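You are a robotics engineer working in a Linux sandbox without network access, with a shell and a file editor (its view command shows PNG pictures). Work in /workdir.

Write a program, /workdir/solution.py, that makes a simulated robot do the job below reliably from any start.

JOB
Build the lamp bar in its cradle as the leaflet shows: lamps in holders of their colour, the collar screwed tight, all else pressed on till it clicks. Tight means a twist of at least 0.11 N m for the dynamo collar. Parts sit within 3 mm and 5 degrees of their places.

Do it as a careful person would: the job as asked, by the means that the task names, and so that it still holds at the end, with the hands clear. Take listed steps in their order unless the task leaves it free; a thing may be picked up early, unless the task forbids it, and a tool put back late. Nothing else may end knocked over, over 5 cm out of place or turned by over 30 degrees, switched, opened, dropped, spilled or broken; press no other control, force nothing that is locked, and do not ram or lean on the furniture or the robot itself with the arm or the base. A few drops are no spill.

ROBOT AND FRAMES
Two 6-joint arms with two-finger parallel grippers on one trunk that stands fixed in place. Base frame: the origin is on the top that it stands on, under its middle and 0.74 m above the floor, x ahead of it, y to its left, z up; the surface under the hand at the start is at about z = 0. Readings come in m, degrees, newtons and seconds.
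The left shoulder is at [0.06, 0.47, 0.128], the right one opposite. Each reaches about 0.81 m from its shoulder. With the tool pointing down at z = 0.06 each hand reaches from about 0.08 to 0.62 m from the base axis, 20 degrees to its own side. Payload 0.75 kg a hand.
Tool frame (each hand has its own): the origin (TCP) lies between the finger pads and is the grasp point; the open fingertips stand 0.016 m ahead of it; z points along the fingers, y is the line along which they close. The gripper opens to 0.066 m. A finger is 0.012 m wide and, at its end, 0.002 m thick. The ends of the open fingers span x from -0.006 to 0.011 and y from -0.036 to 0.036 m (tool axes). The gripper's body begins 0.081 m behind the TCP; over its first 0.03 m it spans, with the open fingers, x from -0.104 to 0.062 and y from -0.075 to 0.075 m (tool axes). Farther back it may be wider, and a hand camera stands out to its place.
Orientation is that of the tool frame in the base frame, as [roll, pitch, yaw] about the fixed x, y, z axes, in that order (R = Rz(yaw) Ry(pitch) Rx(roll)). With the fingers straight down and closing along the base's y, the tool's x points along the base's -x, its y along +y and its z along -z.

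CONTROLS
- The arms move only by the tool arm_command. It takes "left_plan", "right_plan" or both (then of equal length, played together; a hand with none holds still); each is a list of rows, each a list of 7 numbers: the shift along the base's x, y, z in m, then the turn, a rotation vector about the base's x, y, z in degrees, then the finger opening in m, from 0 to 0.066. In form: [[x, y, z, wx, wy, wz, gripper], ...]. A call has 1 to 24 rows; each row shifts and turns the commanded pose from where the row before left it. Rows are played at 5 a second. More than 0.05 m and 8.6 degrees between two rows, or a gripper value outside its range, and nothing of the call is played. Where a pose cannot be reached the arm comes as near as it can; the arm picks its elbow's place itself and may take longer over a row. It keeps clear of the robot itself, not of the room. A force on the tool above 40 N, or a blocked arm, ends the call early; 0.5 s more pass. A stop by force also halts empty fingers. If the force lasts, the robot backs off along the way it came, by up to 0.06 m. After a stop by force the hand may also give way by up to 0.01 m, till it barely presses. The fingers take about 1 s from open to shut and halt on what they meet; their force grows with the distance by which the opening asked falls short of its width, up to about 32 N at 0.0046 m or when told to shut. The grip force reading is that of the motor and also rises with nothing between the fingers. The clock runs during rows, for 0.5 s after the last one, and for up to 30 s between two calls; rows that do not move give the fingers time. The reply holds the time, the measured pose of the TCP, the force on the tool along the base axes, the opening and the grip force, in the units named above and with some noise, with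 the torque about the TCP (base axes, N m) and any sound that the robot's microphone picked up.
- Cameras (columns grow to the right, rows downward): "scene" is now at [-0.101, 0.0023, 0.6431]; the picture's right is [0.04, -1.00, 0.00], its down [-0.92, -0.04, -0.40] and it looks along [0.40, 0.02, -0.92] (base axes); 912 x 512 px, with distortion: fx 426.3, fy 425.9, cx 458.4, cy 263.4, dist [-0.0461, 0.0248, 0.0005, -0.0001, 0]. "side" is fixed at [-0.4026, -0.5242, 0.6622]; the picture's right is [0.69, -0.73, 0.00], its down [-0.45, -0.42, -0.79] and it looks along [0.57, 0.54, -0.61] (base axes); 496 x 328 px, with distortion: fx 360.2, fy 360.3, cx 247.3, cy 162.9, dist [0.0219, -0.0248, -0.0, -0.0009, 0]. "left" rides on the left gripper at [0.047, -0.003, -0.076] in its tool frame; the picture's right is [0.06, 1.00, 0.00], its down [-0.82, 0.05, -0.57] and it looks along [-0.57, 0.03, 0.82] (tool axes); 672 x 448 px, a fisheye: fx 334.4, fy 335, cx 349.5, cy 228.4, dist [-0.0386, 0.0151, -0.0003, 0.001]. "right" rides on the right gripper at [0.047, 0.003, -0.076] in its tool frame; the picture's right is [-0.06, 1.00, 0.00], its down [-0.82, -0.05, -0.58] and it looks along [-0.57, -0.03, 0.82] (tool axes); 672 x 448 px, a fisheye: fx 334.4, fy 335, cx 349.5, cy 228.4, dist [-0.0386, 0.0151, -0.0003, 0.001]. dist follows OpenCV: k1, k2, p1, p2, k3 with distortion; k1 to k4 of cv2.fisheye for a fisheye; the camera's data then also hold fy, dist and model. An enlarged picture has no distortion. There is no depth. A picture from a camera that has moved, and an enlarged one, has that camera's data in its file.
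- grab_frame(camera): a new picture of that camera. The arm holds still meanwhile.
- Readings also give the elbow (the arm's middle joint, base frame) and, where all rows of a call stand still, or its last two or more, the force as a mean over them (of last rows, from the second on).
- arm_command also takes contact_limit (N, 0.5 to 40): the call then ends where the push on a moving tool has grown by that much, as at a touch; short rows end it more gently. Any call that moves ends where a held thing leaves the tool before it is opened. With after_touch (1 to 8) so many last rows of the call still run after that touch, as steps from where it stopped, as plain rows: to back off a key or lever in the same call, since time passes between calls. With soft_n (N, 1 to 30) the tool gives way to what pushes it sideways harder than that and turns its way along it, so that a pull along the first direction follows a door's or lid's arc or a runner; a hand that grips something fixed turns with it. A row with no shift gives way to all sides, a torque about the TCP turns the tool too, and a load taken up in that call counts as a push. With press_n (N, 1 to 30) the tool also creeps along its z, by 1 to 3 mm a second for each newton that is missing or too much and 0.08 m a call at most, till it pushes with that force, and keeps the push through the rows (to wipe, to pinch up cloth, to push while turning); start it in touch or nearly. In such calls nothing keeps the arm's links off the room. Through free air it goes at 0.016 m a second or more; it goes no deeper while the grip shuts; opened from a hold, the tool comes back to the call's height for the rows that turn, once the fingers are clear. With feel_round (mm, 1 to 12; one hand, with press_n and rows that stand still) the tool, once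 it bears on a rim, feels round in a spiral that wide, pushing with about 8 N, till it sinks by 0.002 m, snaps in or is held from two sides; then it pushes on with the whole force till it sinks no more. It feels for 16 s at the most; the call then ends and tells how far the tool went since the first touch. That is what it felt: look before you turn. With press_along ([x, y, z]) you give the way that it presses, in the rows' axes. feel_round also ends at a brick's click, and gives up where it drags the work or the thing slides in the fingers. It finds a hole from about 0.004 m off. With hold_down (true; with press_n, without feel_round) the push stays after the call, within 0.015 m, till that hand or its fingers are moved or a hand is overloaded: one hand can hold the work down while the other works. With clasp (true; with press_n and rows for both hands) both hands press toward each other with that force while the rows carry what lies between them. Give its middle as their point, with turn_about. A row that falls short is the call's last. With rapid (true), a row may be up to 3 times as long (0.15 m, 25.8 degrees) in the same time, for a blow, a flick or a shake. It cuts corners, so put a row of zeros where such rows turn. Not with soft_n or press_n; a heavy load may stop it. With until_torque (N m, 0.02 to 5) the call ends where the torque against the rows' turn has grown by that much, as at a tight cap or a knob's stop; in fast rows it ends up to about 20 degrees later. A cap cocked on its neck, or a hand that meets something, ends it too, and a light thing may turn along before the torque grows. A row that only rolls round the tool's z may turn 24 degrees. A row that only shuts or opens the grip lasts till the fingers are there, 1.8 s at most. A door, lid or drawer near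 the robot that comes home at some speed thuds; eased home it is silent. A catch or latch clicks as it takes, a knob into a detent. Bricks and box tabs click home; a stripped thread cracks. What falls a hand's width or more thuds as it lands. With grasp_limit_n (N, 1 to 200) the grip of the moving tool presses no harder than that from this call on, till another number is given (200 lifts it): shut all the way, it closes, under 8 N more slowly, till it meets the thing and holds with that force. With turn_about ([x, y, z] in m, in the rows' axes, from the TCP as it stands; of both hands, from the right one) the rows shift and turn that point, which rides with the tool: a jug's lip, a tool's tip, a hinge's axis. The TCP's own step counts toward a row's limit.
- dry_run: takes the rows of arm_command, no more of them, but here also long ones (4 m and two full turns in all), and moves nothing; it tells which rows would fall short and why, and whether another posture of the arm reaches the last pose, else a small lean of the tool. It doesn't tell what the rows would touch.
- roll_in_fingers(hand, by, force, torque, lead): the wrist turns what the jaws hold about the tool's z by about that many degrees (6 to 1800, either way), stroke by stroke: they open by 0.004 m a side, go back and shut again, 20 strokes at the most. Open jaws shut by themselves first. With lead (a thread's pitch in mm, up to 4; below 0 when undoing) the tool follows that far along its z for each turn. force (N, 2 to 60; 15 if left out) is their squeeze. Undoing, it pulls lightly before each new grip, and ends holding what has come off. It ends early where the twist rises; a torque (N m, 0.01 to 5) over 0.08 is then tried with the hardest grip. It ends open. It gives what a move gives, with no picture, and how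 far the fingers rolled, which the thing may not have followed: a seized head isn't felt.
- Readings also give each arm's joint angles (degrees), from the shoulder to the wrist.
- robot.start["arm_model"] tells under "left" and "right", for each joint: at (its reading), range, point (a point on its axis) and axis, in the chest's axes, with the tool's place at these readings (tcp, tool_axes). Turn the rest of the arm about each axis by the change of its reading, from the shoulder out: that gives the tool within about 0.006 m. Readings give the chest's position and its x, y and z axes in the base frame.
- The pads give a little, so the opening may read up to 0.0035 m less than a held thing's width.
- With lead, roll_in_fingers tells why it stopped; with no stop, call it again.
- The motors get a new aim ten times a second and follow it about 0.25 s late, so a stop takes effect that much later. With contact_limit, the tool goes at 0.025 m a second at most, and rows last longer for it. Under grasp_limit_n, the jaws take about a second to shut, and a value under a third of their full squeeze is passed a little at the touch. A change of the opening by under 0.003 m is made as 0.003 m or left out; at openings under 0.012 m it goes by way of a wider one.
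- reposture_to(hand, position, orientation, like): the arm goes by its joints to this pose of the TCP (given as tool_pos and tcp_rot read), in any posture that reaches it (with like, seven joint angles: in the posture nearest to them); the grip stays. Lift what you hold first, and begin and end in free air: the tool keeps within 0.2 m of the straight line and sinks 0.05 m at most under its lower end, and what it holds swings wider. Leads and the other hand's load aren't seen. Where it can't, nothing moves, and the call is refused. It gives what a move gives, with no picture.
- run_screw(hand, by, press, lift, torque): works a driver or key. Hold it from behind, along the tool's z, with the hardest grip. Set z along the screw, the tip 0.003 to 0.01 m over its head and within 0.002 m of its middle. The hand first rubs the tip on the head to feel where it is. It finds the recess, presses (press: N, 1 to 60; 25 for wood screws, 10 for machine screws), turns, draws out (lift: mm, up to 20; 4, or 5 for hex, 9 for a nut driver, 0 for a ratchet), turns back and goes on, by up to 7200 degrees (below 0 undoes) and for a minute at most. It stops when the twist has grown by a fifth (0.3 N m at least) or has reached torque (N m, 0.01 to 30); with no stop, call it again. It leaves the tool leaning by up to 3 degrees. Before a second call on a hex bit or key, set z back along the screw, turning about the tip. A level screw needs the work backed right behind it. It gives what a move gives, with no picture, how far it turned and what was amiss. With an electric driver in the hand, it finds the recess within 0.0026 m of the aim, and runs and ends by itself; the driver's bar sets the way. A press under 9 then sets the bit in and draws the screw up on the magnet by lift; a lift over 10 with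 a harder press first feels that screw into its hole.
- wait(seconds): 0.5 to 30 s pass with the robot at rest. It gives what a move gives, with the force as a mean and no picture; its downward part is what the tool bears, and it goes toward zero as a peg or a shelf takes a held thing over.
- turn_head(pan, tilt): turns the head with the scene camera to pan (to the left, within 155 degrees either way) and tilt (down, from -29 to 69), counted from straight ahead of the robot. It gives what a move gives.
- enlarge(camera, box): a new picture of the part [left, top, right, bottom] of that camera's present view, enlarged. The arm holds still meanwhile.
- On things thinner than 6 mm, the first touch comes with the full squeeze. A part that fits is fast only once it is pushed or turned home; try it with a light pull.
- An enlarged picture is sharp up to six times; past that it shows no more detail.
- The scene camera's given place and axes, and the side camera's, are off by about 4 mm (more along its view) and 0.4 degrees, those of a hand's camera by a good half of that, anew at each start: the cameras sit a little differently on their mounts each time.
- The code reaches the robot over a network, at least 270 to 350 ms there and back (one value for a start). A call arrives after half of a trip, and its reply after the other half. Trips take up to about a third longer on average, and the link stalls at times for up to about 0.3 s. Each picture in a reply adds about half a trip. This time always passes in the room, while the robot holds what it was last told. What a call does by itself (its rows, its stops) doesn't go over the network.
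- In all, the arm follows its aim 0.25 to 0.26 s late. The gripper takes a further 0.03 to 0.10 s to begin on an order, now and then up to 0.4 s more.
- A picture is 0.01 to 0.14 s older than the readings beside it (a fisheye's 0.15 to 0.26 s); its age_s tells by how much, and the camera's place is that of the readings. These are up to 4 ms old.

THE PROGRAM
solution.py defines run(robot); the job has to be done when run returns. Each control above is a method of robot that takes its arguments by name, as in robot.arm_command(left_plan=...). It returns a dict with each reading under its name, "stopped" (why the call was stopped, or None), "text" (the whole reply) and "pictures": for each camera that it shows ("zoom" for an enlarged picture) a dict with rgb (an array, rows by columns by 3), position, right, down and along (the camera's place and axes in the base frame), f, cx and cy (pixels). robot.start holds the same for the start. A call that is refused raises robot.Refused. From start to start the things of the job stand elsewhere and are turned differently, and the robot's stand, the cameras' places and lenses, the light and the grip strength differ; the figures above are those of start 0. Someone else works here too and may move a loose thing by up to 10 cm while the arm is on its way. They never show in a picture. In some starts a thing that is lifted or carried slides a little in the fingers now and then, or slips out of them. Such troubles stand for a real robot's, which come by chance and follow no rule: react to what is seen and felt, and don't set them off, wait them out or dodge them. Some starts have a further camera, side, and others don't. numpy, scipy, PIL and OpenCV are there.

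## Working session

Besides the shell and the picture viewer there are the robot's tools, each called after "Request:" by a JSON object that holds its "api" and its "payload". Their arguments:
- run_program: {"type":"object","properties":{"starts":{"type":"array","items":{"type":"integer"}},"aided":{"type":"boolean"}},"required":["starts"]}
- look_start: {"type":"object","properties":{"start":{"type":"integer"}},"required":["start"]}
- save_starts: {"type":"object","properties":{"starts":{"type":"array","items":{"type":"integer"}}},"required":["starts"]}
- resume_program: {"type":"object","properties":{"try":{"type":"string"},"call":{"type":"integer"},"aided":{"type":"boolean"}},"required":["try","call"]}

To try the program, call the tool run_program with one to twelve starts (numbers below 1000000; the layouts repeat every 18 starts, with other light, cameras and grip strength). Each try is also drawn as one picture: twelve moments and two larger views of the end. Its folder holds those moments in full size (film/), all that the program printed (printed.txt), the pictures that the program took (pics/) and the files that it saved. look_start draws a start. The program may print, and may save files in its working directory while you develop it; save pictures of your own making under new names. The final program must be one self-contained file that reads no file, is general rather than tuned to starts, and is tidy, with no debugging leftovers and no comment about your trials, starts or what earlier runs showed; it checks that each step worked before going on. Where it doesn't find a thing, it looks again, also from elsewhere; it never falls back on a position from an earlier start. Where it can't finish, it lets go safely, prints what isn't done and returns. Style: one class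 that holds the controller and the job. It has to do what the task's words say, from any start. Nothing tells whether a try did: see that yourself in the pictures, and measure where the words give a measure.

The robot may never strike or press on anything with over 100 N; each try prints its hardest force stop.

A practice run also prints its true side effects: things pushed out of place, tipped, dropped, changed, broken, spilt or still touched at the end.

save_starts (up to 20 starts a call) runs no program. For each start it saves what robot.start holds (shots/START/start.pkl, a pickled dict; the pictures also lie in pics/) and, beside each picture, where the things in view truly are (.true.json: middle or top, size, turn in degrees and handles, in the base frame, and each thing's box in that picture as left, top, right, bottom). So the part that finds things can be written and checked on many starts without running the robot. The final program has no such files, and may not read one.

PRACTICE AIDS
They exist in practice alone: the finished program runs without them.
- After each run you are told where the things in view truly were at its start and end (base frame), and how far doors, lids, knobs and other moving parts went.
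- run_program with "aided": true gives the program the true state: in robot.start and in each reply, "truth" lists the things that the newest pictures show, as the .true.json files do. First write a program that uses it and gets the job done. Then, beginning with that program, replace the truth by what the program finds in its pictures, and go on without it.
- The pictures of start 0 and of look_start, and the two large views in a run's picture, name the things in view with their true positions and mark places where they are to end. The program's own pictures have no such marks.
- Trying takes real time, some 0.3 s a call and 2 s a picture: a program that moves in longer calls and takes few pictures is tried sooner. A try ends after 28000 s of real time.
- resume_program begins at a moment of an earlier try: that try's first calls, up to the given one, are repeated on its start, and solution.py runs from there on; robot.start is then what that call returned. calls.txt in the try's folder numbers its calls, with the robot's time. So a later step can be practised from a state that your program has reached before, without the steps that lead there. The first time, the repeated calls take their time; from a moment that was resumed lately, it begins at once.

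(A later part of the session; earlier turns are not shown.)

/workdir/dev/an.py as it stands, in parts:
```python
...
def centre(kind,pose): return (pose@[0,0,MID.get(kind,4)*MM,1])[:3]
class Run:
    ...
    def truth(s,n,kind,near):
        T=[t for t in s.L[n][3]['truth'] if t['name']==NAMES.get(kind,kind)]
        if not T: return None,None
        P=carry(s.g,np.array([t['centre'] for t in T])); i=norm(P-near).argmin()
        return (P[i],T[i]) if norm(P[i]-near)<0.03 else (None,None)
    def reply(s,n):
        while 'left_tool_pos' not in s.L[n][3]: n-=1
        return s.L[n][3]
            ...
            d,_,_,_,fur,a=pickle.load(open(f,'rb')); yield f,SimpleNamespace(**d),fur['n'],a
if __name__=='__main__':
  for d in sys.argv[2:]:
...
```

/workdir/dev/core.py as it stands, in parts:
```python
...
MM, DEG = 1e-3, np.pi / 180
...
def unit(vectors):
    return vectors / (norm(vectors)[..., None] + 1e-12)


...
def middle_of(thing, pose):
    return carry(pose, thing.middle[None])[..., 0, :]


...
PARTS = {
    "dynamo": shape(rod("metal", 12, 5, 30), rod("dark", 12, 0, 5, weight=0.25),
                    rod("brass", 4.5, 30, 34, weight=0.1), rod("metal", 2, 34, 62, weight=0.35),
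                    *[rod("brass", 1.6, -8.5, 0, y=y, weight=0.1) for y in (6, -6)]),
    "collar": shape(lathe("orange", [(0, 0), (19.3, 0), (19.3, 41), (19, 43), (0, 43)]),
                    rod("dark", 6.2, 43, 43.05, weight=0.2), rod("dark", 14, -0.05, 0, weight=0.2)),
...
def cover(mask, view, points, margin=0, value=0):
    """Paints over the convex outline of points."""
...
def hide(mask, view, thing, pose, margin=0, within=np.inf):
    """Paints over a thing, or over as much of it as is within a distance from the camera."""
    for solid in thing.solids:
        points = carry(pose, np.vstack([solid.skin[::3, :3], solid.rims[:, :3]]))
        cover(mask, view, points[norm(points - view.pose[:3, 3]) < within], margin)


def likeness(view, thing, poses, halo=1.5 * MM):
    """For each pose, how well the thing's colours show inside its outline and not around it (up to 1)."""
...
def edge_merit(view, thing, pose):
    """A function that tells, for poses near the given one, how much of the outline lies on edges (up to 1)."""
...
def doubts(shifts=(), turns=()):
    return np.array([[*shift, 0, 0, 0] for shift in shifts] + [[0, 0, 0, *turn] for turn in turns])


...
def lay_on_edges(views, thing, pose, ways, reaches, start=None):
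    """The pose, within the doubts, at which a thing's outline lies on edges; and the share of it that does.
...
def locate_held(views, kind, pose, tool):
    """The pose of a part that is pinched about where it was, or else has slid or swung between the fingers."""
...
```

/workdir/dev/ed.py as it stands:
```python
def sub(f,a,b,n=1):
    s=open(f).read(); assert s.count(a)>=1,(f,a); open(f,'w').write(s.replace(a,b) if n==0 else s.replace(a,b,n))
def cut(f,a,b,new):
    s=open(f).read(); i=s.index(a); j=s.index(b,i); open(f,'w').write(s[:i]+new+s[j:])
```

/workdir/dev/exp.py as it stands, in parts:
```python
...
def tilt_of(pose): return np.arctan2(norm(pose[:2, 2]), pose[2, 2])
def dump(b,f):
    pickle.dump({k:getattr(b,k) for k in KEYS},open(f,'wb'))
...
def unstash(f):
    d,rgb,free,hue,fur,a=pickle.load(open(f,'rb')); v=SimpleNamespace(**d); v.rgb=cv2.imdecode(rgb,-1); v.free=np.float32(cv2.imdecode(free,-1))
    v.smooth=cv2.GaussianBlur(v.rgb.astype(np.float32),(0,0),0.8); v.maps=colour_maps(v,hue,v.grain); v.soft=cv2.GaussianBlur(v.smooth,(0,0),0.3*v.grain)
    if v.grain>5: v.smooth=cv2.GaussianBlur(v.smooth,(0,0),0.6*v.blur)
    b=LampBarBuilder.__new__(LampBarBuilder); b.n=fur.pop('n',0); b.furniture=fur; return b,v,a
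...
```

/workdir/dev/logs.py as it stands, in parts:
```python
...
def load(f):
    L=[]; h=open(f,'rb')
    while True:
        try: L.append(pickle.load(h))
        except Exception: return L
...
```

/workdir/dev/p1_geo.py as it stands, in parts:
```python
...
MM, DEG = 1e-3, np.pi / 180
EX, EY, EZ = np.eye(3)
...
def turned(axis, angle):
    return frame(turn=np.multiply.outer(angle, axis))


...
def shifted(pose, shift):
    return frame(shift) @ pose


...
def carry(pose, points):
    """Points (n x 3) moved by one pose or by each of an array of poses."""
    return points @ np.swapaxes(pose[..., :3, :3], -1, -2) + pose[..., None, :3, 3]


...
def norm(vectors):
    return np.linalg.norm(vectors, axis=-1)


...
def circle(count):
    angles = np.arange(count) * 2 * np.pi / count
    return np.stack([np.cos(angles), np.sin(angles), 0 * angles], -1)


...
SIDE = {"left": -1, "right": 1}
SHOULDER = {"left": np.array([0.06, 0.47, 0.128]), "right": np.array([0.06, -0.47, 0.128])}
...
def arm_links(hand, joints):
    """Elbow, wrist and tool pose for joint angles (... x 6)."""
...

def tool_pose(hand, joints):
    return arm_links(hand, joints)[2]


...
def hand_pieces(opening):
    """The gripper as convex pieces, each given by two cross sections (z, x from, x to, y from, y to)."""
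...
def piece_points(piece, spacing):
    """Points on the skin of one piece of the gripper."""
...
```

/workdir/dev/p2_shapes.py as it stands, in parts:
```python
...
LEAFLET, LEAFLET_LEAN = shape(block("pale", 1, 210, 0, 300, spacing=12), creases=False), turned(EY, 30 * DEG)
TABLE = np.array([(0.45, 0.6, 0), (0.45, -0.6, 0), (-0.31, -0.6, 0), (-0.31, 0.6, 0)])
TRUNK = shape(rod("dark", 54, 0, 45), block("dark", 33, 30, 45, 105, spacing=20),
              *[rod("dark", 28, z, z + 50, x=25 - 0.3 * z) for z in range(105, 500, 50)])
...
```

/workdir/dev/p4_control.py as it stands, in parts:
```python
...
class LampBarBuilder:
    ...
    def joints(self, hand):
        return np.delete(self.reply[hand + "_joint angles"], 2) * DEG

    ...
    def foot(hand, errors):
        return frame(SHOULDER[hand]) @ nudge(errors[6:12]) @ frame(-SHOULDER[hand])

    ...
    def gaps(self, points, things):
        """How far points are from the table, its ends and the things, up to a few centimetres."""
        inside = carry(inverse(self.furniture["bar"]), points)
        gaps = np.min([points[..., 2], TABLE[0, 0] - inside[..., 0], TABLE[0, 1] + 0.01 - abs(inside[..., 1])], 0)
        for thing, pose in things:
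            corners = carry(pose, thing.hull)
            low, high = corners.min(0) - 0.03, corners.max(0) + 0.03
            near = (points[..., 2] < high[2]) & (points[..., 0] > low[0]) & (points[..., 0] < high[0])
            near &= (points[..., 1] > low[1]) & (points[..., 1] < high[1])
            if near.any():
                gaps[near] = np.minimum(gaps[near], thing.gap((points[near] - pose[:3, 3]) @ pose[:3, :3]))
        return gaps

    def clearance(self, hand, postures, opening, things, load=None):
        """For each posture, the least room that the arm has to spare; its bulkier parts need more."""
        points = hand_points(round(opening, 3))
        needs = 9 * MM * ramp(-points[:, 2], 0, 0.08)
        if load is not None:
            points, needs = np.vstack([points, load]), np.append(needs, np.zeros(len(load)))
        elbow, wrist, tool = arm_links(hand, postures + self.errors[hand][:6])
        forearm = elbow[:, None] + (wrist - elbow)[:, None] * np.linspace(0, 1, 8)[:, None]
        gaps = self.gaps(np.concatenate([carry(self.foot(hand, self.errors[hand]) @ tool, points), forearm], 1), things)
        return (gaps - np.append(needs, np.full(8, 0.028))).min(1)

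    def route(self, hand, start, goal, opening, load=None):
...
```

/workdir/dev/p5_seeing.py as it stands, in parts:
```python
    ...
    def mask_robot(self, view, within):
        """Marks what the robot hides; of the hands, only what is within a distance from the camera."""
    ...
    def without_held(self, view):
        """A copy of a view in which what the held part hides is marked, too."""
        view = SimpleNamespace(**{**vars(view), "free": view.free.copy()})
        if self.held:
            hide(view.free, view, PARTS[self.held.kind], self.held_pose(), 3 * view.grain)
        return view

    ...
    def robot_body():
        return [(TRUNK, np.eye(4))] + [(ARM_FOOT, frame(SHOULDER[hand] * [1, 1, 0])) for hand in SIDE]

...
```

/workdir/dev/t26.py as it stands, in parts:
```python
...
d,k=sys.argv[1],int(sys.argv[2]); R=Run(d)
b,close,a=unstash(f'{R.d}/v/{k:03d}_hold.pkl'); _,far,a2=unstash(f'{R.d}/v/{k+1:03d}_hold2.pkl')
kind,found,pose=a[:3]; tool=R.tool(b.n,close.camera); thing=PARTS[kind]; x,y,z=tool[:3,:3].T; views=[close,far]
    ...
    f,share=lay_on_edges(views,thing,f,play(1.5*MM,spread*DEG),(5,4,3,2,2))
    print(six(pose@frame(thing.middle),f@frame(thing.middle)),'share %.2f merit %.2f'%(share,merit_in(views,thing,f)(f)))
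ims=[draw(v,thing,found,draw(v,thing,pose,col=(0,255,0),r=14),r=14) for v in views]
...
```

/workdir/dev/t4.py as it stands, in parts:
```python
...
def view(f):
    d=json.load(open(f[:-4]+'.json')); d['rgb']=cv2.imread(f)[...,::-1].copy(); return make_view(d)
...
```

View /tmp/a.png

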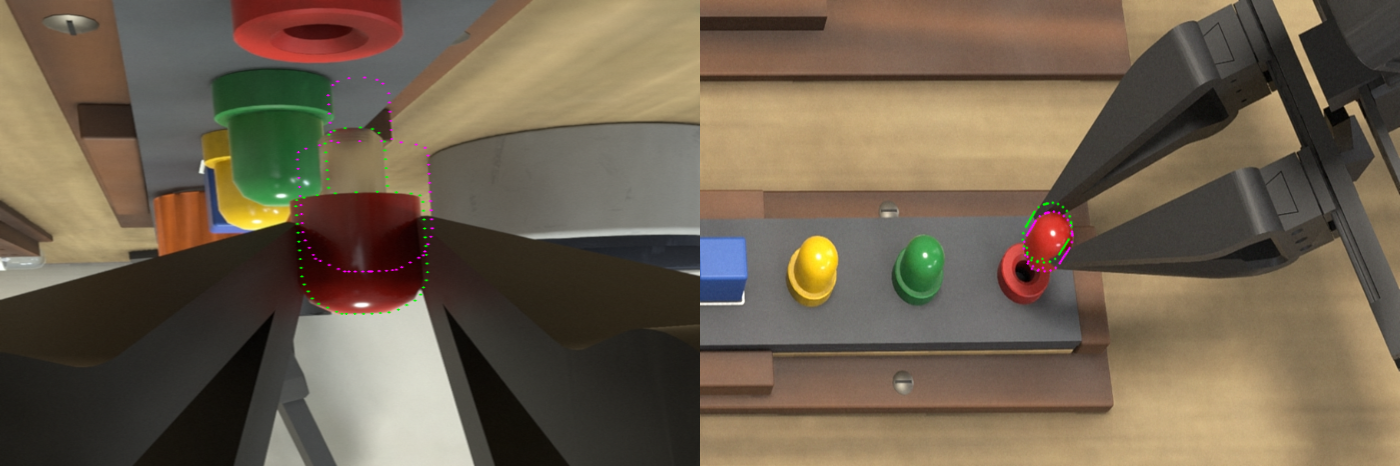

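```bash
cd /workdir/dev; cat p5_seeing.py
```

```text
    # ------------------------------------------------------------ looking

    def camera_error(self, camera):
        """What turns a camera's pose as it is read into its true one."""
        if camera == "scene":
            return self.scene_error
        read = self.read_pose(camera) @ self.mount[camera]
        return self.tool(camera) @ self.mount[camera] @ nudge(self.errors[camera][12:]) @ inverse(read)

    def camera_now(self, camera):
        """The camera's wide view as it stands now, without a new picture."""
        wide = self.wide[camera]
        if camera in SIDE:
            wide.read = self.read_pose(camera) @ self.mount[camera]
        wide.pose = self.camera_error(camera) @ wide.read
        return wide

    def look(self, camera, target=None, width=0.2, held=False):
        """A new picture; with a target, which may be held, an enlarged one of about that width around it."""
        if target is None:
            view = make_view(self.call("grab_frame", camera=camera)["pictures"][camera])
            self.wide[camera] = view
        else:
            wide = self.camera_now(camera)
            size = np.array(wide.rgb.shape[1::-1])
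            share = np.clip(width / norm(target - wide.pose[:3, 3]) * wide.focal[0] / size[0], 1 / 6, 0.9)
            corner = np.clip(pixels(wide, target) - share * size / 2, 0, size * (1 - share))
            box = [int(value) for value in (*corner, *(corner + share * size))]
            view = make_view(self.call("enlarge", camera=camera, box=box)["pictures"]["zoom"])
        view.camera, view.pose = camera, self.camera_error(camera) @ view.read
        distance = view.pose[2, 3] / max(-view.pose[2, 2], 0.5) if target is None else norm(target - view.pose[:3, 3])
        self.mask_robot(view, distance if held else np.inf)
        if camera not in self.table_hue:
            self.table_hue[camera] = self.learn_table_hue(view)
        view.grain = view.focal[0] / distance * MM
        view.slack = 2 * MM * (view.pose[:3, 2] if target is None else unit(target - view.pose[:3, 3]))
        view.maps = colour_maps(view, self.table_hue[camera], view.grain)
        view.soft = cv2.GaussianBlur(view.smooth, (0, 0), 0.3 * view.grain)
        if view.grain > 5:
            view.blur = view.grain / 5
            view.smooth = cv2.GaussianBlur(view.smooth, (0, 0), 0.6 * view.blur)
        return view

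    def mask_robot(self, view, within):
        """Marks what the robot hides; of the hands, only what is within a distance from the camera."""
        for hand in SIDE:
            tool, margin = self.tool(hand), 0.012 if view.camera == hand else 0.002
            for piece in hand_pieces(self.reply[hand + "_gripper_width"])[5 if view.camera == hand else 0:]:
                points = carry(tool, piece_points(piece, 5 * MM))
                cover(view.free, view, points[norm(points - view.pose[:3, 3]) < within], margin * view.focal[0])
            if view.camera != hand:
                elbow, wrist, _ = arm_links(hand, self.joints(hand) + self.errors[hand][:6])
                ball = 0.035 * np.vstack([circle(8), EZ, -EZ])
                for start, end in (SHOULDER[hand], elbow), (elbow, wrist):
                    cover(view.free, view, np.vstack([start + ball, end + ball]))
        for thing, pose in self.robot_body():
            hide(view.free, view, thing, pose)

    def without_held(self, view):
        """A copy of a view in which what the held part hides is marked, too."""
        view = SimpleNamespace(**{**vars(view), "free": view.free.copy()})
        if self.held:
            hide(view.free, view, PARTS[self.held.kind], self.held_pose(), 3 * view.grain)
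        return view

    @staticmethod
    def robot_body():
        return [(TRUNK, np.eye(4))] + [(ARM_FOOT, frame(SHOULDER[hand] * [1, 1, 0])) for hand in SIDE]

    def learn_table_hue(self, view):
        spots = pixels(view, floor_grid(0.01)[15:-15, 20:-20])
        tones = lookup(log_colours(cv2.blur(view.rgb, (3, 3))), spots)[lookup(view.free, spots) > 0.99]
        hue = self.table_hue.get("scene", np.median(tones[:, :2], 0))
        for reach in 0.14, 0.1, 0.08, 0.08:
            hue = np.median(np.vstack([hue, tones[norm(tones[:, :2] - hue) < reach, :2]]), 0)
        return hue

    # ------------------------------------------------------------ the workplace

    def find_bar(self, view):
        """The bar's pose, roughly, from the row of its coloured holders."""
        grid = floor_grid(2 * MM) + HOLDER_Z * MM * EZ
        spots = pixels(view, grid)
        plan = {name: cv2.blur(lookup(view.maps[name] * view.free, spots), (5, 5))
                for name in ("red", "green", "yellow", "pale")}
        options = []
        for heading in np.arange(-45, 46) * DEG:
            score = sum(np.roll(plan[colour], np.int32(np.round([y * np.sin(heading) / 2, -y * np.cos(heading) / 2])),
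                                (0, 1)) for y, colour in HOLDERS + [(0, "pale")])
            score = cv2.blur(score, (3, 3))
            options.append((score.max(), heading, *grid.reshape(-1, 3)[score.argmax(), :2]))
        score, heading, x, y = max(options)
        if score < 3:
            raise Trouble("the bar is not to be seen")
        return frame((x, y, 0), heading * EZ)

    def find_racks(self, view):
        """The racks' poses, roughly, from the dark wood beside the cradle."""
        grid = floor_grid(4 * MM) + 6 * MM * EZ
        wood = view.maps["wood"] * view.free
        cover(wood, view, carry(self.furniture["bar"], FURNITURE["bar"].hull), 2)
        patch = np.stack(np.meshgrid(*[np.arange(-40, 41) * 4 * MM] * 2, [3 * MM], indexing="ij"), -1)[:, :, 0]
        for name in "lamp rack", "plug rack":
            plan, options = lookup(wood, pixels(view, grid)), []
            for heading in np.arange(-90, 90, 3) * DEG:
                gap = FURNITURE[name].solids[0].gap(carry(turned(EZ, -heading), patch))
                score = cv2.filter2D(plan, -1, np.float32((gap < 0) - 0.5 * (gap > 0) * (gap < 0.012)))
                options.append((score.max(), heading, *grid.reshape(-1, 3)[score.argmax(), :2]))
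            _, heading, x, y = max(options)
            self.furniture[name] = frame((x, y, 0), heading * EZ)
            cover(wood, view, carry(self.furniture[name], FURNITURE[name].hull), 1)

    def find_leaflet(self, view):
        """The leaflet's pose from where its foot ends the table's hue."""
        def poses(steps):
            return self.furniture["bar"] @ frame(0.25 * EX) @ flat_steps(steps) @ LEAFLET_LEAN

        def merit(steps):
            shows = [lookup(view.maps["table"], pixels(view, carry(poses(steps), points))).mean(-1)
                     for points in (border * [1, 1 + 2 * reach, 1] - reach * 0.42 * EZ for reach in (0.01, 0.03))]
            hidden = lookup(view.maps["table"], pixels(view, carry(poses(steps), border * [1, 0.98, 1] + 0.004 * EZ)))
            return np.mean(shows, 0) - hidden.mean(-1)

        border = np.vstack([np.linspace(-0.21 * EY, 0.21 * EY, 30)]
                           + [np.linspace(0 * EZ, 0.1 * EZ, 12) + side * 0.21 * EY for side in (1, -1)])
        self.leaflet = poses(best_guess(merit, (0.02, 0.02, 4 * DEG), first=3000)[0])

    def fit_furniture(self, views, with_camera):
        """Lays the outlines of the racks, and with the camera's own error also the bar's, on the pictures."""
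        names = list(FURNITURE)

        def sightings(numbers):
            error = moved(self.wide["scene"].pose, numbers[:6]) @ inverse(self.wide["scene"].pose)
            return [(view, inverse(error @ view.pose) @ self.furniture[name] @ flat_steps(steps), FURNITURE[name])
                    for view in views for name, steps in zip(names, numbers[6:].reshape(-1, 3))]

        spread = np.array([4 * MM, 4 * MM, 7 * MM] + [0.4 * DEG] * 3 + [10 * MM, 10 * MM, 3 * DEG] * 3)
        spread[:9] *= 1 if with_camera else 1e-4
        numbers = fit_edges(sightings, spread, (12, 9, 6, 4, 3, 2))[0]
        for name, steps in zip(names, numbers[6:].reshape(-1, 3)):
            self.furniture[name] = self.furniture[name] @ flat_steps(steps)
        error = moved(self.wide["scene"].pose, numbers[:6]) @ inverse(self.wide["scene"].pose)
        self.scene_error = error @ self.scene_error
        for view in views + [self.wide["scene"]]:
            view.pose = self.scene_error @ view.read

    def map_workplace(self):
        """Finds the racks and the leaflet; at first also the bar, and calibrates the head's camera on them."""
        view, first = self.look("scene"), not self.furniture
        if first:
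            self.furniture["bar"] = self.find_bar(view)
        self.find_racks(view)
        self.fit_furniture([self.look("scene", (self.furniture["bar"] @ [x, y, 0, 1])[:3], 0.36)
                            for x in (0.0, 0.13) for y in (0.16, -0.12)], with_camera=first)
        self.find_leaflet(view)

    # ------------------------------------------------------------ calibrating the arms

    def locate_camera(self, hand):
        """Measures a hand camera's true pose on the furniture, and with it learns the arm's errors anew."""
        view, joints = self.look(hand), self.joints(hand)
        for part in self.loose:
            hide(view.free, view, PARTS[part.kind], part.pose, 2)
        doubt = np.array([6 * MM] * 3 + [2.5 * DEG] * 3) / (1 + len(self.fixes[hand])) ** 0.7
        bar = self.furniture["bar"]
        rough = best_guess(lambda steps: likeness(view, SOCKETS, view.pose @ inverse(view.pose @ nudge(steps)) @ bar),
                           doubt, first=2000)[0]

        def sightings(steps):
            return [(view, inverse(view.pose @ nudge(steps)) @ pose, FURNITURE[name])
                    for name, pose in self.furniture.items()]

        steps, information, share = fit_edges(sightings, 3 * doubt, (8, 6, 4, 3, 2, 2), rough)
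        self.trace("camera", steps / ([MM] * 3 + [DEG] * 3), share)
        if share < 0.3:
            return
        scatter = np.linalg.inv(information) + np.diag([0.25 * MM] * 3 + [0.06 * DEG] * 3) ** 2
        slack = inverse(tool_pose(hand, joints)) @ self.read_pose(hand)
        self.fixes[hand].append((joints, slack, view.pose @ nudge(steps), np.linalg.cholesky(np.linalg.inv(scatter)).T))
        self.learn_errors(hand)

    def learn_errors(self, hand):
        joints, slack, seen, weights = map(np.array, zip(*self.fixes[hand]))

        def misses(scaled):
            errors = scaled * self.ARM_SPREAD
            camera = self.true_pose(hand, joints, errors) @ slack @ self.mount[hand] @ nudge(errors[12:])
            return np.append(weights @ difference(np.eye(4), inverse(seen) @ camera)[..., None], scaled)

        fit = least_squares(misses, self.errors[hand] / self.ARM_SPREAD, loss="soft_l1", f_scale=2.5)
        self.errors[hand] = fit.x * self.ARM_SPREAD

    def calibrate_arm(self, hand):
        """Looks at the furniture from postures that differ in every joint."""
        side = -SIDE[hand]
        for x, y, z, heading, lean, roll in CALIBRATION_POSES:
            place = (self.furniture["bar"] @ [x, side * y, z, 1])[:3]
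            tool = leaning(place, bearing(SHOULDER[hand] - place) + side * heading * DEG, lean * DEG, side * roll * DEG)
            joints = self.postures(hand, tool)[0]
            if joint_room(joints) > 2 * DEG and self.clearance(hand, joints[None], 0.066, self.surroundings()) > 0.02:
                with suppress(Trouble):
                    self.travel(hand, joints)
                    self.locate_camera(hand)
        self.park(hand)
        if len(self.fixes[hand]) < 4:
            raise Trouble(f"the {hand} arm could not be calibrated")

    # ------------------------------------------------------------ finding the parts

    def fixtures(self):
        return [(FURNITURE[name], pose) for name, pose in self.furniture.items()]

    def come_to_rest(self, thing, pose, eye):
        """Slides a pose along the line of sight till the thing rests on the table or the furniture."""
        sight = unit(eye - middle_of(thing, pose))
        poses = shifted(pose, np.outer(np.arange(-0.02, 0.045, 0.5 * MM), sight))
        points = carry(poses, thing.cloud)
        clear = (self.gaps(points, self.fixtures()).min(1) > -1.2 * MM) & (points[..., 2].min(1) > -0.25 * MM)
        return poses[np.argmax(clear)] if clear.any() else pose

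    def may_lean(self, thing, pose):
        """Whether a thing lies so near to an edge of the furniture that it may be propped up on it."""
        feet = (carry(pose, thing.cloud) * [1, 1, 0])[::3, None] + 4 * MM * circle(6)
        heights = np.arange(3, 30, 3) * MM
        solid = self.gaps(feet.reshape(-1, 1, 3) + heights[:, None] * EZ, self.fixtures()) < 0
        return bool(np.ptp(solid.sum(1)) > 0)

    def rest_doubts(self, kind, pose, shift, turn):
        """The ways in which a resting part's pose may be off."""
        axis, leans = pose[:3, 2], self.may_lean(PARTS[kind], pose)
        if abs(axis[2]) > 0.7:
            turns = [turn * axis] * (kind in FITTING_TURNS) + [7 * DEG * EX, 7 * DEG * EY] * leans
        else:
            roll = 45 * DEG * (kind == "dynamo") + 18 * DEG * (kind == "blinker" and leans)
            turns = [turn * EZ, (9 if leans else 0.3) * DEG * unit(np.cross(EZ, axis)), roll * axis]
        return doubts(np.diag([shift, shift, shift * (0.8 if leans else 0.4)]), [way for way in turns if way.any()])

    def refit(self, view, kind, pose, shift, tries):
        """A resting part's pose, near a given one, as a view shows it, and its merit."""
        for _ in range(1 + self.may_lean(PARTS[kind], pose)):
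            pose, merit = locate([view], PARTS[kind], pose, self.rest_doubts(kind, pose, shift, 8 * DEG), tries)
        return pose, merit

    def match(self, view, spot, kind):
        """The resting pose in which a kind of part best explains what shows near a spot, and its merit."""
        thing, eye = PARTS[kind], view.pose[:3, 3]
        options = []
        for tilt, roll, odds in RESTS[kind]:
            rest = turned(EY, tilt * DEG) @ turned(EZ, roll * DEG) @ frame(-thing.middle)
            height = -carry(rest, thing.hull)[:, 2].min()
            place = spot + (eye - spot) * (height - spot[2]) / (eye[2] - spot[2])
            for heading in np.arange(4 if 45 < tilt < 135 else 1) * 90 * DEG:
                def poses(steps):
                    return frame(place) @ flat_steps(steps + [0, 0, heading]) @ rest

                steps, merit = best_guess(lambda steps: likeness(view, thing, poses(steps)),
                                          (5 * MM, 5 * MM, 30 * DEG), first=150, rounds=3)
                options.append((merit + odds, odds, poses(steps)))
        options.sort(key=lambda option: -option[0])
        results = []
        for merit, odds, pose in options[:4]:
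            if merit > options[0][0] - 0.2:
                pose, merit = self.refit(view, kind, self.come_to_rest(thing, pose, eye), 1.5 * MM, 300)
                results.append((merit + odds, self.come_to_rest(thing, pose, eye)))
        return max(results, key=lambda result: result[0])

    def unexplained(self, view):
        """For each colour, where it shows on the table though nothing known is there."""
        open_ = np.zeros_like(view.free)
        edge = 0.96 * np.linspace(TABLE, np.roll(TABLE, 1, 0), 20).reshape(-1, 3)
        cover(open_, view, carry(self.furniture["bar"], edge), value=1)
        open_ *= view.free
        cover(open_, view, carry(self.leaflet, LEAFLET.hull), 2 * view.grain)
        hide(open_, view, SOCKETS, self.furniture["bar"], 2.5 * view.grain)
        for part in self.loose + self.fitted:
            hide(open_, view, PARTS[part.kind], part.pose, 2.5 * view.grain)
        off_board = np.ones_like(open_)
        cover(off_board, view, carry(self.furniture["bar"], BOARD.rims[:, :3]), 3 * view.grain)
        shown = {**view.maps, "grey": view.maps["grey"] * np.maximum(off_board, view.maps["white"] > 0.8)}
        return {colour: np.uint8(shown[colour] * open_ > 0.5) for colour in KINDS_BY_COLOUR}

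    def survey(self, camera="scene", least=1.05):
        """Brings the list of loose parts up to date: drops those that are gone and identifies new ones."""
        view = self.look(camera)
        self.loose = [part for part in self.loose if not self.is_gone(view, part)]
        closeups, tried = [], np.ones(view.free.shape, np.uint8)
        for _ in range(32):
            masks = self.unexplained(view)
            wanted = [colour for colour, kinds in KINDS_BY_COLOUR.items() if any(map(self.still_needed, kinds))]
            depths = {colour: cv2.distanceTransform(masks[colour] * tried, cv2.DIST_L2, 3) for colour in wanted}
            colour = max(depths, key=lambda name: depths[name].max(), default=None)
            if not colour or depths[colour].max() < max(3.5 * view.grain, 1.5):
                break
            row, column = np.unravel_index(depths[colour].argmax(), tried.shape)
            labels = cv2.connectedComponents(masks[colour])[1]
            blob = np.argwhere(labels == labels[row, column])[:, ::-1]
            near = blob[norm(blob - [column, row]) < 18 * view.grain]
            options = [(0, None, None, None)]
            for kind in filter(self.still_needed, KINDS_BY_COLOUR[colour]):
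                if kind != "propeller" or np.ptp(blob, axis=0).max() > 70 * view.grain:
                    spot = on_level(view, (blob if kind == "propeller" else near).mean(0), 0.012)
                    closeup = self.closeup(camera, closeups, spot, 0.085 if kind == "propeller" else 0.04)
                    options.append((*self.match(closeup, spot, kind), kind, closeup))
            merit, pose, kind, closeup = max(options, key=lambda option: option[0])
            cv2.circle(tried, (int(column), int(row)), int(6 * view.grain), 0, -1)
            kind and self.trace("found", closeup, kind, pose, pose, merit, pose[:3, 3] / MM)
            if merit > least:
                self.loose.append(Part(kind, pose, merit, likeness(view, PARTS[kind], pose)))
            else:
                tried[tuple((blob if np.ptp(blob, axis=0).max() > 170 * view.grain else near).T[::-1])] = 0
        for kind in KIT:
            ranked = sorted(self.loose_parts(kind), key=lambda part: part.failures * 0.2 - part.merit)
            self.loose = [part for part in self.loose if part not in ranked[self.still_needed(kind):]]

    def look_in_seat(self, kind, seat):
        """The pose and merit of the part that best explains what stands in a seat, at whatever height."""
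        view = self.look("scene", seat[:3, 3] + 0.025 * EZ)
        ways = doubts([0.6 * MM * EX, 0.6 * MM * EY, 3 * MM * EZ], [3 * DEG * EX, 3 * DEG * EY])
        pose, merit = max((locate([view], PARTS[kind], shifted(seat, height * MM * EZ), ways)
                           for height in np.arange(1, STAGES[kind][-1], 5)), key=lambda found: found[1])
        self.trace("inseat", view, kind, pose, seat, merit)
        return pose, merit

    def built_up(self, parts):
        """The board with parts on it as one thing, in the bar's frame."""
        return shape(BOARD, *FITTINGS, *[placed(solid, (inverse(self.furniture["bar"]) @ part.pose)[:3, 3])
                                         for part in parts for solid in PARTS[part.kind].solids])

    def board_is_level(self):
        """Whether the board lies in its cradle as it should, rather than caught on the rim or elsewhere."""
        bar, thing = self.furniture["bar"], self.built_up(self.fitted)
        views = [self.without_held(self.look("scene", self.seat(y, 30)[:3, 3], 0.26)) for y in (100, -100)]
        for view in views:
            view.slack = np.zeros(3)
        ways = doubts([0.4 * MM * EX, 0.6 * MM * EY], [DEG * bar[:3, 1], 0.1 * DEG * EZ])
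        shares = [lay_on_edges(views, thing, bar @ pose, ways, (4, 3, 2, 2))[1] for pose in BOARD_POSES]
        self.trace("board", np.array(shares) * 100)
        return shares[0] > 0.22 and max(shares) < 1.15 * shares[0] + 0.02

    def loose_parts(self, kind):
        return [part for part in self.loose if part.kind == kind]

    def still_needed(self, kind):
        return KIT[kind] - sum(part.kind == kind for part in self.fitted)

    def closeup(self, camera, closeups, spot, radius):
        """An enlarged picture that takes in a spot; one of those given, if it does."""
        for view in closeups[-3:]:
            if lookup(np.ones_like(view.free), pixels(view, spot + radius * circle(8))).min() > 0.99:
                return view
        closeups[:] = closeups[-2:] + [self.look(camera, spot, max(0.26 if camera == "scene" else 0, 3.8 * radius))]
        return closeups[-1]

    @staticmethod
    def is_gone(view, part):
        thing = PARTS[part.kind]
        in_view = lookup(view.free, pixels(view, carry(part.pose, thing.cloud))).mean() > 0.8
        return in_view and likeness(view, thing, part.pose) < part.shows - 0.2

    def search(self, kind):
        """Looks for a kind of part: again from the head, and then with the hands from all over the table."""
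        for hand in SIDE:
            self.park(hand)
        self.survey()
        for (x, y), hand in product(LOOKOUTS, SIDE):
            if self.loose_parts(kind):
                return
            place = np.array([x, -SIDE[hand] * y, 0.2])
            with suppress(Trouble):
                tool = leaning(place, bearing(SHOULDER[hand] - place), -12 * DEG, 0)
                self.travel(hand, self.posture(hand, tool, self.PARKED))
                self.survey(hand, 1.0)
            self.park(hand)
        if not self.loose_parts(kind):
            self.survey(least=0.8)
        if not self.loose_parts(kind):
            raise Trouble(f"no {kind} is to be found")
```

```bash
cd /workdir/dev; export OMP_NUM_THREADS=1; cat > t27.py <<'EOF'
from an import *
import core
def case(d,k):
    R=Run(d)
    b,close,a=unstash(f'{R.d}/v/{k:03d}_hold.pkl'); _,far,a2=unstash(f'{R.d}/v/{k+1:03d}_hold2.pkl')
    kind,found,pose=a[:3]; return R,close,far,kind,found,pose,R.tool(b.n,close.camera),b.n
if __name__=='__main__':
    R,close,far,kind,found,pose,tool,n=case(sys.argv[1],int(sys.argv[2])); thing=PARTS[kind]; x,y,z=tool[:3,:3].T
    for nm,p in ('prior',pose),('found',found):
        for v in close,far:
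            print(nm,v.camera,'like %.2f edge %.2f'%(likeness(v,thing,p),edge_merit(v,thing,p)(p)),'share %.2f'%lay_on_edges([v],thing,p,doubts([.3*MM*x]),(2,2))[1],v.grain,v.blur)
    ims=[np.uint8(v.rgb*(0.4+0.6*v.free[...,None])) for v in (close,far)]+[np.uint8(np.dstack([v.maps[thing.solids[0].colour],v.maps['metal'],v.maps['metal']])*255) for v in (close,far)]
    ims=[cv2.resize(i,(600,400)) for i in ims]
    cv2.imwrite('/tmp/a.png',np.vstack([np.hstack(ims[:2]),np.hstack(ims[2:])])[...,::-1])
EOF
python t27.py 039_start8 91; ls ../runs/03[259]*/v/*_hold.pkl | wc -l
```

```text
prior right like 0.53 edge 0.72 share 0.24 8.45914102545735 1.6918282050914701
prior scene like 0.61 edge 0.36 share 0.07 3.4925644960503632 1.0
found right like 0.50 edge 0.52 share 0.19 8.45914102545735 1.6918282050914701
found scene like 0.63 edge 0.85 share 0.53 3.4925644960503632 1.0
218
```

View /tmp/a.png

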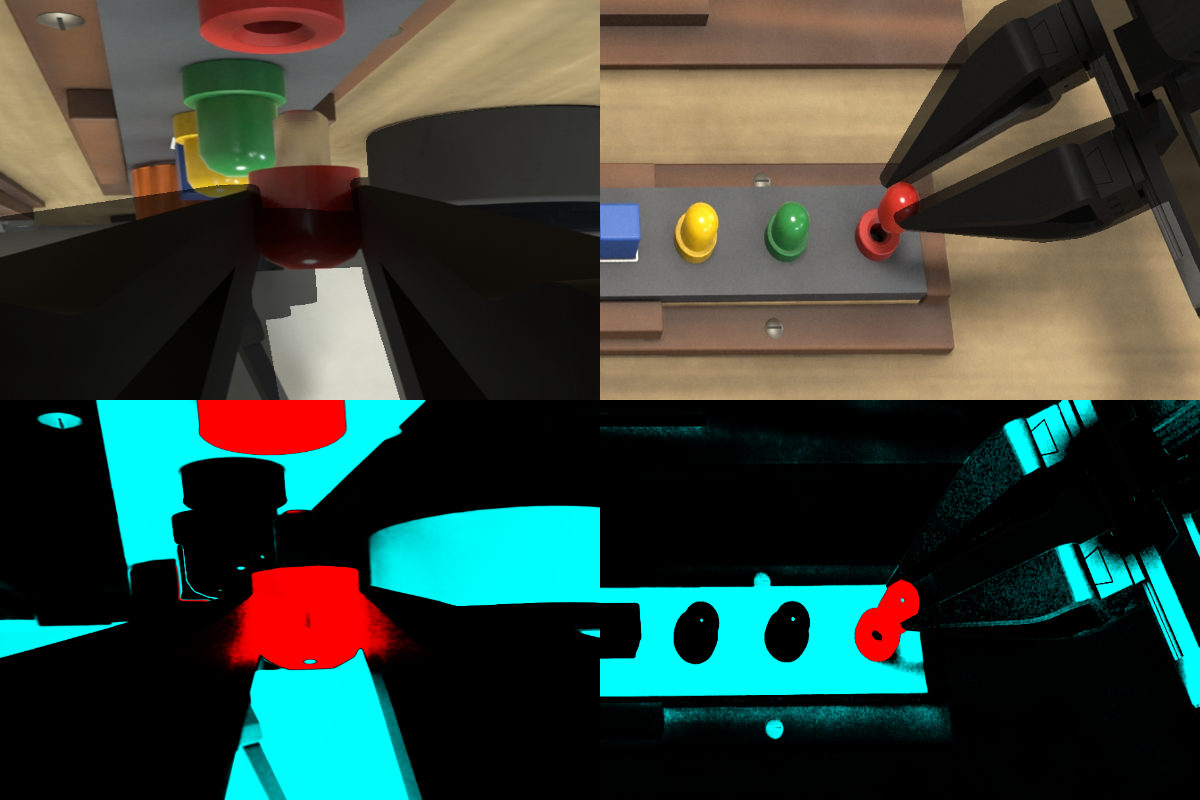

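```bash
cd /workdir/dev; export OMP_NUM_THREADS=1; python - <<'EOF'
from ed import *
cut('p5_seeing.py','    def mask_robot(self, view, within):','    def without_held(self, view):','''    def mask_robot(self, view, within):
        """Marks what is hidden by as much of the robot as is within a distance from the camera."""
        for hand in SIDE:
            tool, margin = self.tool(hand), 0.012 if view.camera == hand else 0.002
            pieces = [carry(tool, piece_points(piece, 5 * MM))
                      for piece in hand_pieces(self.reply[hand + "_gripper_width"])[5 if view.camera == hand else 0:]]
            if view.camera != hand:
                elbow, wrist, _ = arm_links(hand, self.joints(hand) + self.errors[hand][:6])
                ball = 0.035 * np.vstack([circle(8), EZ, -EZ])
                pieces += [np.vstack([start + ball, elbow + ball]) for start in (SHOULDER[hand], wrist)]
            for points in pieces:
                cover(view.free, view, points[norm(points - view.pose[:3, 3]) < within], margin * view.focal[0])
        for thing, pose in self.robot_body():
            hide(view.free, view, thing, pose, within=within)

''')
sub('p4_control.py','''        gaps = np.min([points[..., 2], TABLE[0, 0] - inside[..., 0], TABLE[0, 1] + 0.01 - abs(inside[..., 1])], 0)
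''','''        aside = np.where(points[..., 2] < NEIGHBOUR_HEIGHT, abs(inside[..., 1]), inside[..., 1])
        gaps = np.min([points[..., 2], TABLE[0, 0] - inside[..., 0], TABLE[0, 1] + 0.01 - aside], 0)
''')
sub('p4_control.py','"""How far points are from the table, its ends and the things, up to a few centimetres."""','"""How far points are from the table, what borders it and the things, up to a few centimetres."""')
sub('p4_control.py','''        gaps = self.gaps(np.concatenate([carry(self.foot(hand, self.errors[hand]) @ tool, points), forearm], 1), things)
        return (gaps - np.append(needs, np.full(8, 0.028))).min(1)
''','''        arm = np.concatenate([carry(tool, points), forearm, upper_arm_corners(hand, joints)], 1)
        gaps = self.gaps(carry(self.foot(hand, self.errors[hand]), arm), things)
        return (gaps - np.append(needs, np.full(10, 0.028))).min(1)
''')
sub('p4_control.py','''        elbow, wrist, tool = arm_links(hand, postures + self.errors[hand][:6])
        forearm''','''        joints = postures + self.errors[hand][:6]
        elbow, wrist, tool = arm_links(hand, joints)
        forearm''')
sub('p1_geo.py','''def tool_pose(hand, joints):''','''def upper_arm_corners(hand, joints):
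    """The two sides (... x 2 x 3) of the upper arm's bend, which stands out backward."""
    upper = shifted(turned(EZ, SIDE[hand] * joints[..., 0]), SHOULDER[hand]) @ turned(EY, joints[..., 1])
    return carry(upper, np.array([[0.01, 0.04, 0.3], [0.01, -0.04, 0.3]]))


def tool_pose(hand, joints):''')
sub('p2_shapes.py','''TABLE = np.array([(0.45, 0.6, 0), (0.45, -0.6, 0), (-0.31, -0.6, 0), (-0.31, 0.6, 0)])
''','''# The table's corners, from the bar. Walls stand behind it and to its left, another workplace to its right.
TABLE, NEIGHBOUR_HEIGHT = np.array([(0.45, 0.6, 0), (0.45, -0.6, 0), (-0.31, -0.6, 0), (-0.31, 0.6, 0)]), 0.33
''')
EOF
sh build.sh; sed -n 20,58p p1_geo.py; python - <<'EOF'
from an import *
for r in ['039_start8','039_start10']:
    R=Run(r); b=R.b; out=[]; ok=[]
    for n,e in R.L.items():
        if 'left_tool_pos' not in e[3]: continue
        b.reply=e[3]; j=b.joints('left')+b.errors['left'][:6]
        g=b.gaps(carry(b.foot('left',b.errors['left']),upper_arm_corners('left',j[None])),[]).min()-0.028
        (out if e[3].get('stopped') and 'upper' in e[3]['stopped'] else ok).append(g*1000)
    print(r,b.errors['left'][:3]/DEG,np.round(out),np.sort(ok)[:20].round())
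EOF
```

```text
MM, DEG = 1e-3, np.pi / 180
EX, EY, EZ = np.eye(3)

# ---------------------------------------------------------------- geometry


def frame(position=(0, 0, 0), turn=(0, 0, 0)):
    """Poses (4 x 4) from positions and rotation vectors; both may be arrays of them."""
    position, turn = np.broadcast_arrays(np.asarray(position, float), np.asarray(turn, float))
    pose = np.zeros(position.shape[:-1] + (4, 4))
    pose[..., :3, :3] = Rotation.from_rotvec(np.array(turn.reshape(-1, 3))).as_matrix().reshape(turn.shape + (3,))
    pose[..., :3, 3] = position
    pose[..., 3, 3] = 1
    return pose


def turned(axis, angle):
    return frame(turn=np.multiply.outer(angle, axis))


def nudge(steps):
    """Poses from six numbers each: a shift and a rotation vector."""
    return frame(steps[..., :3], steps[..., 3:6])


def shifted(pose, shift):
    return frame(shift) @ pose


def inverse(pose):
    return np.linalg.inv(pose)


def carry(pose, points):
    """Points (n x 3) moved by one pose or by each of an array of poses."""
    return points @ np.swapaxes(pose[..., :3, :3], -1, -2) + pose[..., None, :3, 3]


039_start8 [-0.42  0.88 -0.01] [-12.  -9.  -9. -11. -11.  -8.  -9. -11. -11. -11. -11. -11. -11. -11. -11. -11. -11. -12. -12.] [-11. -11. -11. -10. -10.  -9.  -9.  -9.  -8.  -4.  -3.  -3.  -2.   5.   9.   9.   9.  10.  12.  13.]
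039_start10 [ 0.37  0.03 -0.12] [-10. -10.] [-9.  7. 10. 17. 17. 21. 22. 22. 23. 30. 32. 32. 32. 34. 34. 36. 37. 37. 37. 38.]
```

```bash
cd /workdir/dev; export OMP_NUM_THREADS=1; cat > t28.py <<'EOF'
from an import *
import core,multiprocessing as mp
def cases(d):
    R=Run(d)
    for f in sorted(glob.glob(R.d+'/v/*_hold.pkl')):
        k=int(f[-12:-9]); b,close,a=unstash(f); _,far,a2=unstash(f'{R.d}/v/{k+1:03d}_hold2.pkl')
        kind,found,pose=a[:3]; tool=R.tool(b.n,close.camera); thing=PARTS[kind]
        for v in close,far:
            v.free[:]=1; R.b.mask_robot(v,norm(middle_of(thing,pose)-v.pose[:3,3]))
        p,t=R.truth(b.n,kind,centre(kind,pose))
        yield k,close,far,kind,found,pose,tool,p,t
def job(d):
    out=[]
    for k,close,far,kind,old,pose,tool,p,t in cases(d):
        if p is None or kind=='propeller': continue
        new=locate_held([close,far],kind,pose,tool)
        s=unit(p-close.pose[:3,3]); y=tool[:3,1]; A=np.array([s,y,np.cross(s,y)])
        out.append((d,k,kind,np.arccos(-s@pose[:3,2])/DEG,[(*(A@(centre(kind,q)-p)*1000),tilt_of(q)/DEG-t['tilt']) for q in (pose,old,new)]))
    return out
if __name__=='__main__':
    with mp.Pool(2) as P: res=sum(P.map(job,sys.argv[1:],1),[])
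    pickle.dump(res,open('bench.pkl','wb'))
    for grp in 'lamp','lens','blinker','dynamo','collar':
      for top in 0,1:
        E=np.array([r[4] for r in res if grp in r[2] and (r[3]<50)==top])
        if len(E): print(grp,'top' if top else 'side',len(E),'rms prior/old/new',*np.sqrt((E**2).mean(0)).round(1),'mean',E[:,2].mean(0).round(1))
    for r in res:
        if abs(np.array(r[4][2]))[[0,2,3]].max()>2.3: print(r[:3],round(r[3]),*np.round(r[4],1))
EOF
time python t28.py 039_start8 039_start9 039_start10 039_start11 035_start1 035_start2 035_start7 032_start0 032_start3 032_start4 032_start5
```

```text
lamp side 66 rms prior/old/new [0.8 1.  1.2 0.6] [0.6 1.  1.6 0.6] [0.6 1.  0.8 0.6] mean [-0.1  0.   0.2  0.1]
lamp top 6 rms prior/old/new [1.9 0.5 0.3 2.7] [2.3 0.9 0.4 3.8] [1.9 0.9 0.4 2.7] mean [ 0.   0.2 -0.1 -0.7]
lens side 48 rms prior/old/new [1.  0.7 1.  2.2] [0.9 0.7 0.6 0.9] [0.9 0.7 0.5 0.8] mean [-0.6 -0.   0.2  0.4]
lens top 15 rms prior/old/new [1.7 0.5 1.2 0.9] [0.7 0.6 1.3 1.2] [0.7 0.6 1.3 1.4] mean [-0.2  0.4  1.1  0.2]
blinker side 17 rms prior/old/new [1.2 1.6 1.  1.1] [1.3 1.8 0.9 1.1] [1.3 1.8 0.8 1.1] mean [ 0.4  1.5 -0.7 -0.2]
dynamo side 5 rms prior/old/new [0.8 0.8 0.9 1.8] [0.5 1.1 1.  0.7] [0.6 1.1 1.1 0.6] mean [ 0.5 -0.  -0.8  0.1]
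dynamo top 8 rms prior/old/new [1.5 0.5 1.6 4.7] [1.4 0.7 1.  2. ] [1.2 0.7 0.5 0.7] mean [ 0.5 -0.1 -0.   0.1]
collar top 11 rms prior/old/new [1.2 0.5 1.  0.9] [1.9 1.  1.1 0.4] [1.8 0.9 1.1 0.4] mean [-1.7  0.7 -1.   0.2]
('039_start8', 95, 'red lamp') 82 [-1.  -0.8 -7.4 -0.4] [-1.6 -1.2 -9.2  0.2] [-0.3 -0.6 -3.2  0.3]
('039_start8', 164, 'lens') 86 [-0.7 -1.1 -0.1  0.3] [-1.9 -1.2 -0.2  0.7] [-2.4 -1.2 -0.3  1.1]
('039_start9', 26, 'collar') 26 [-3.6  0.7 -0.4 -2.8] [-2.7  0.9 -1.9 -0.4] [-2.4  0.8 -1.9 -0.5]
('039_start11', 26, 'collar') 27 [ 0.3  0.  -2.   0.1] [-2.7  0.5 -0.9  0.5] [-2.5  0.5 -0.9  0.3]
('035_start1', 72, 'red lamp') 25 [ 4.5 -0.8 -0.3 -6.6] [ 4.2 -0.8 -0.1 -6.6] [ 4.  -0.7 -0.  -6.4]
('035_start2', 101, 'lens') 14 [-1.8  0.6  1.6  0.5] [-1.   0.8  0.8  2.5] [-0.9  0.8  0.9  2.6]
('032_start3', 27, 'collar') 26 [-1.  -0.3 -0.3  0.3] [-3.2 -0.2 -0.3  0.3] [-3.1 -0.2 -0.3  0.3]
('032_start5', 110, 'lens') 11 [ 0.1  0.3  2.1 -2.7] [ 0.2  0.2  2.4 -2.7] [ 0.2  0.3  2.4 -2.9]
real	1m59.347s
user	3m53.160s
sys	0m1.131s
```

```bash
cd /workdir/dev; export OMP_NUM_THREADS=1; python - <<'EOF'
import pickle,numpy as np
res=pickle.load(open('bench.pkl','rb'))
for r in res:
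    if abs(np.array(r[4][0]))[[0,2,3]].max()>2.4: print(r[:3],round(r[3]),*np.round(r[4],1)[[0,2]])
EOF
grep -h -B1 -A12 "hold right propeller\|hold left propeller" ../runs/039*/trace.txt | grep "hold"; grep -h " hold .* cap" ../runs/03[259]*/trace.txt; grep -h -i "slipp\|not where\|not between\|in the way" ../runs/03[259]*/trace.txt
```

```text
('039_start8', 95, 'red lamp') 82 [-1.  -0.8 -7.4 -0.4] [-0.3 -0.6 -3.2  0.3]
('039_start8', 114, 'lens') 80 [-3.3 -0.5 -0.7  0.4] [-0.  -0.7 -0.   0.4]
('039_start9', 26, 'collar') 26 [-3.6  0.7 -0.4 -2.8] [-2.4  0.8 -1.9 -0.5]
('039_start9', 80, 'lens') 87 [-0.8  0.8 -2.3 -7.9] [ 0.1  0.9  0.3 -0.1]
('039_start11', 78, 'lens') 80 [ 1.2 -0.1 -1.1 -2.9] [-0.   0.1  0.2 -0.1]
('039_start11', 92, 'lens') 89 [-1.   0.4 -0.3 -3.8] [-1.4  0.5 -0.4 -0.9]
('035_start1', 72, 'red lamp') 25 [ 4.5 -0.8 -0.3 -6.6] [ 4.  -0.7 -0.  -6.4]
('032_start0', 21, 'dynamo') 92 [-0.1 -1.1  0.4 -3.2] [ 0.5  0.2 -1.4 -1. ]
('032_start0', 93, 'lens') 79 [-0.6 -1.1 -1.  -9.7] [-0.9 -1.1 -0.3  0.2]
('032_start0', 111, 'lens') 13 [-2.5 -0.8  0.3 -0.7] [-1.   0.9  0.4  0.2]
('032_start3', 91, 'lens') 87 [-1.4  0.5 -1.2 -3.4] [-1.3  0.5  0.2  0.4]
('032_start4', 99, 'lens') 87 [-0.4 -0.5 -1.7 -5.6] [-0.8 -0.9  0.1 -1.1]
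('032_start4', 120, 'lens') 12 [-3.5  0.3  0.6 -0.3] [ 0.1 -0.   1.4 -0.7]
('032_start5', 24, 'dynamo') 17 [-1.8  0.4  3.7 -3.5] [-0.5  0.4 -0.1 -0.5]
('032_start5', 28, 'dynamo') 8 [ -1.8  -0.9  -2.1 -12.7] [ 1.  -0.3  0.6  0.8]
('032_start5', 110, 'lens') 11 [ 0.1  0.3  2.1 -2.7] [ 0.2  0.3  2.4 -2.9]
  #107 hold right propeller [ 1.4 -0.4  0.8 -3.6  3.  -9.4] [ 0.  -0.1 -0. ]
  #111 hold right propeller [-0.1  0.3  0.6  0.2 -0.1  0.1] [ 0.03 -0.15 -0.01]
  #119 hold right propeller [ 1.3  0.6  0.  -0.2 -0.7 -0.2] [-0.57 -1.02 -0.  ]
  #174 hold right propeller [ 0.4  0.1  0.2 -1.7  0.8 -9. ] [ 0.   -0.08  0.  ]
  #178 hold right propeller [ 0.  -0.2 -0.1  0.1 -0.   0. ] [ 0.03 -0.16 -0.  ]
  #112 hold right propeller [ 1.1 -0.2  0.3  0.2 -0.2 -0.4] [-0.33 -0.58 -0.  ]
  #127 hold right cap [ 1.5  0.1 -0.1 -0.1 -0.9  0. ] [-0.09 -0.09  0.  ]
  #132 hold right cap [ 0.  -0.7 -4.1 -0.6 -0.1  0. ] [-0.15 -0.04  0.  ]
  #132 hold right cap [  0.9  -0.5   0.2 -11.5 -11.8   0.1] [-0.23 -0.23  0.  ]
  #136 hold right cap [ 0.4 -0.6  0.4  0.5  0.8 -0. ] [-0.56 -0.32  0.  ]
  #118 hold right cap [  0.5  -0.9  -0.7 -14.8  -0.5   0.1] [-0.13 -0.   -0.  ]
  #122 hold right cap [ 0.   0.9  0.1  0.1  0.1 -0. ] [-0.16 -0.05  0.  ]
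  #117 hold left cap [ 0.1 -0.8  1.1 -3.7 -6.5  0. ] [ 0.14  0.25 -0.  ]
  #121 hold left cap [-0.8 -0.4 -0.   5.  -6.7  0. ] [-0.09  0.15  0.  ]
  #125 hold left cap [ 0.8  0.9 -0.2 -0.3  0.6 -0. ] [-0.01  0.02 -0.  ]
  #126 hold right cap [ -0.4  -2.8  -1.3 -13.4  -1.4   0.1] [0.51 0.   0.  ]
  #130 hold right cap [-0.3  1.6  0.8 -0.6 -0.3  0. ] [-0.2 -0.   0. ]
  #184 hold right cap [  0.4   0.3   0.6 -13.3  -0.   -0. ] [-0.22 -0.   -0.  ]
  #188 hold right cap [ 0.1  0.2 -0.4 -0.8  0.2  0. ] [-0.11  0.03  0.  ]
  #118 hold right cap [-0.2  1.6  0.3 -1.  -0.2  0. ] [-0.03 -0.    0.  ]
  #122 hold right cap [  0.   -1.7   0.1 -13.3   0.3   0.1] [ 0.29 -0.   -0.  ]
  #126 hold right cap [-0.7  1.3  0.2 -0.   0.2  0. ] [-0.5  -0.14 -0.  ]
lens: the lens is not where it was
cap: the cap is not where it was
lens: the lens is not where it was
blinker: the blinker is not where it was
lens: the lens is not between the fingers as it should be
lens: the lens is not between the fingers as it should be
red lamp: the red lamp slipped out of the fingers
```

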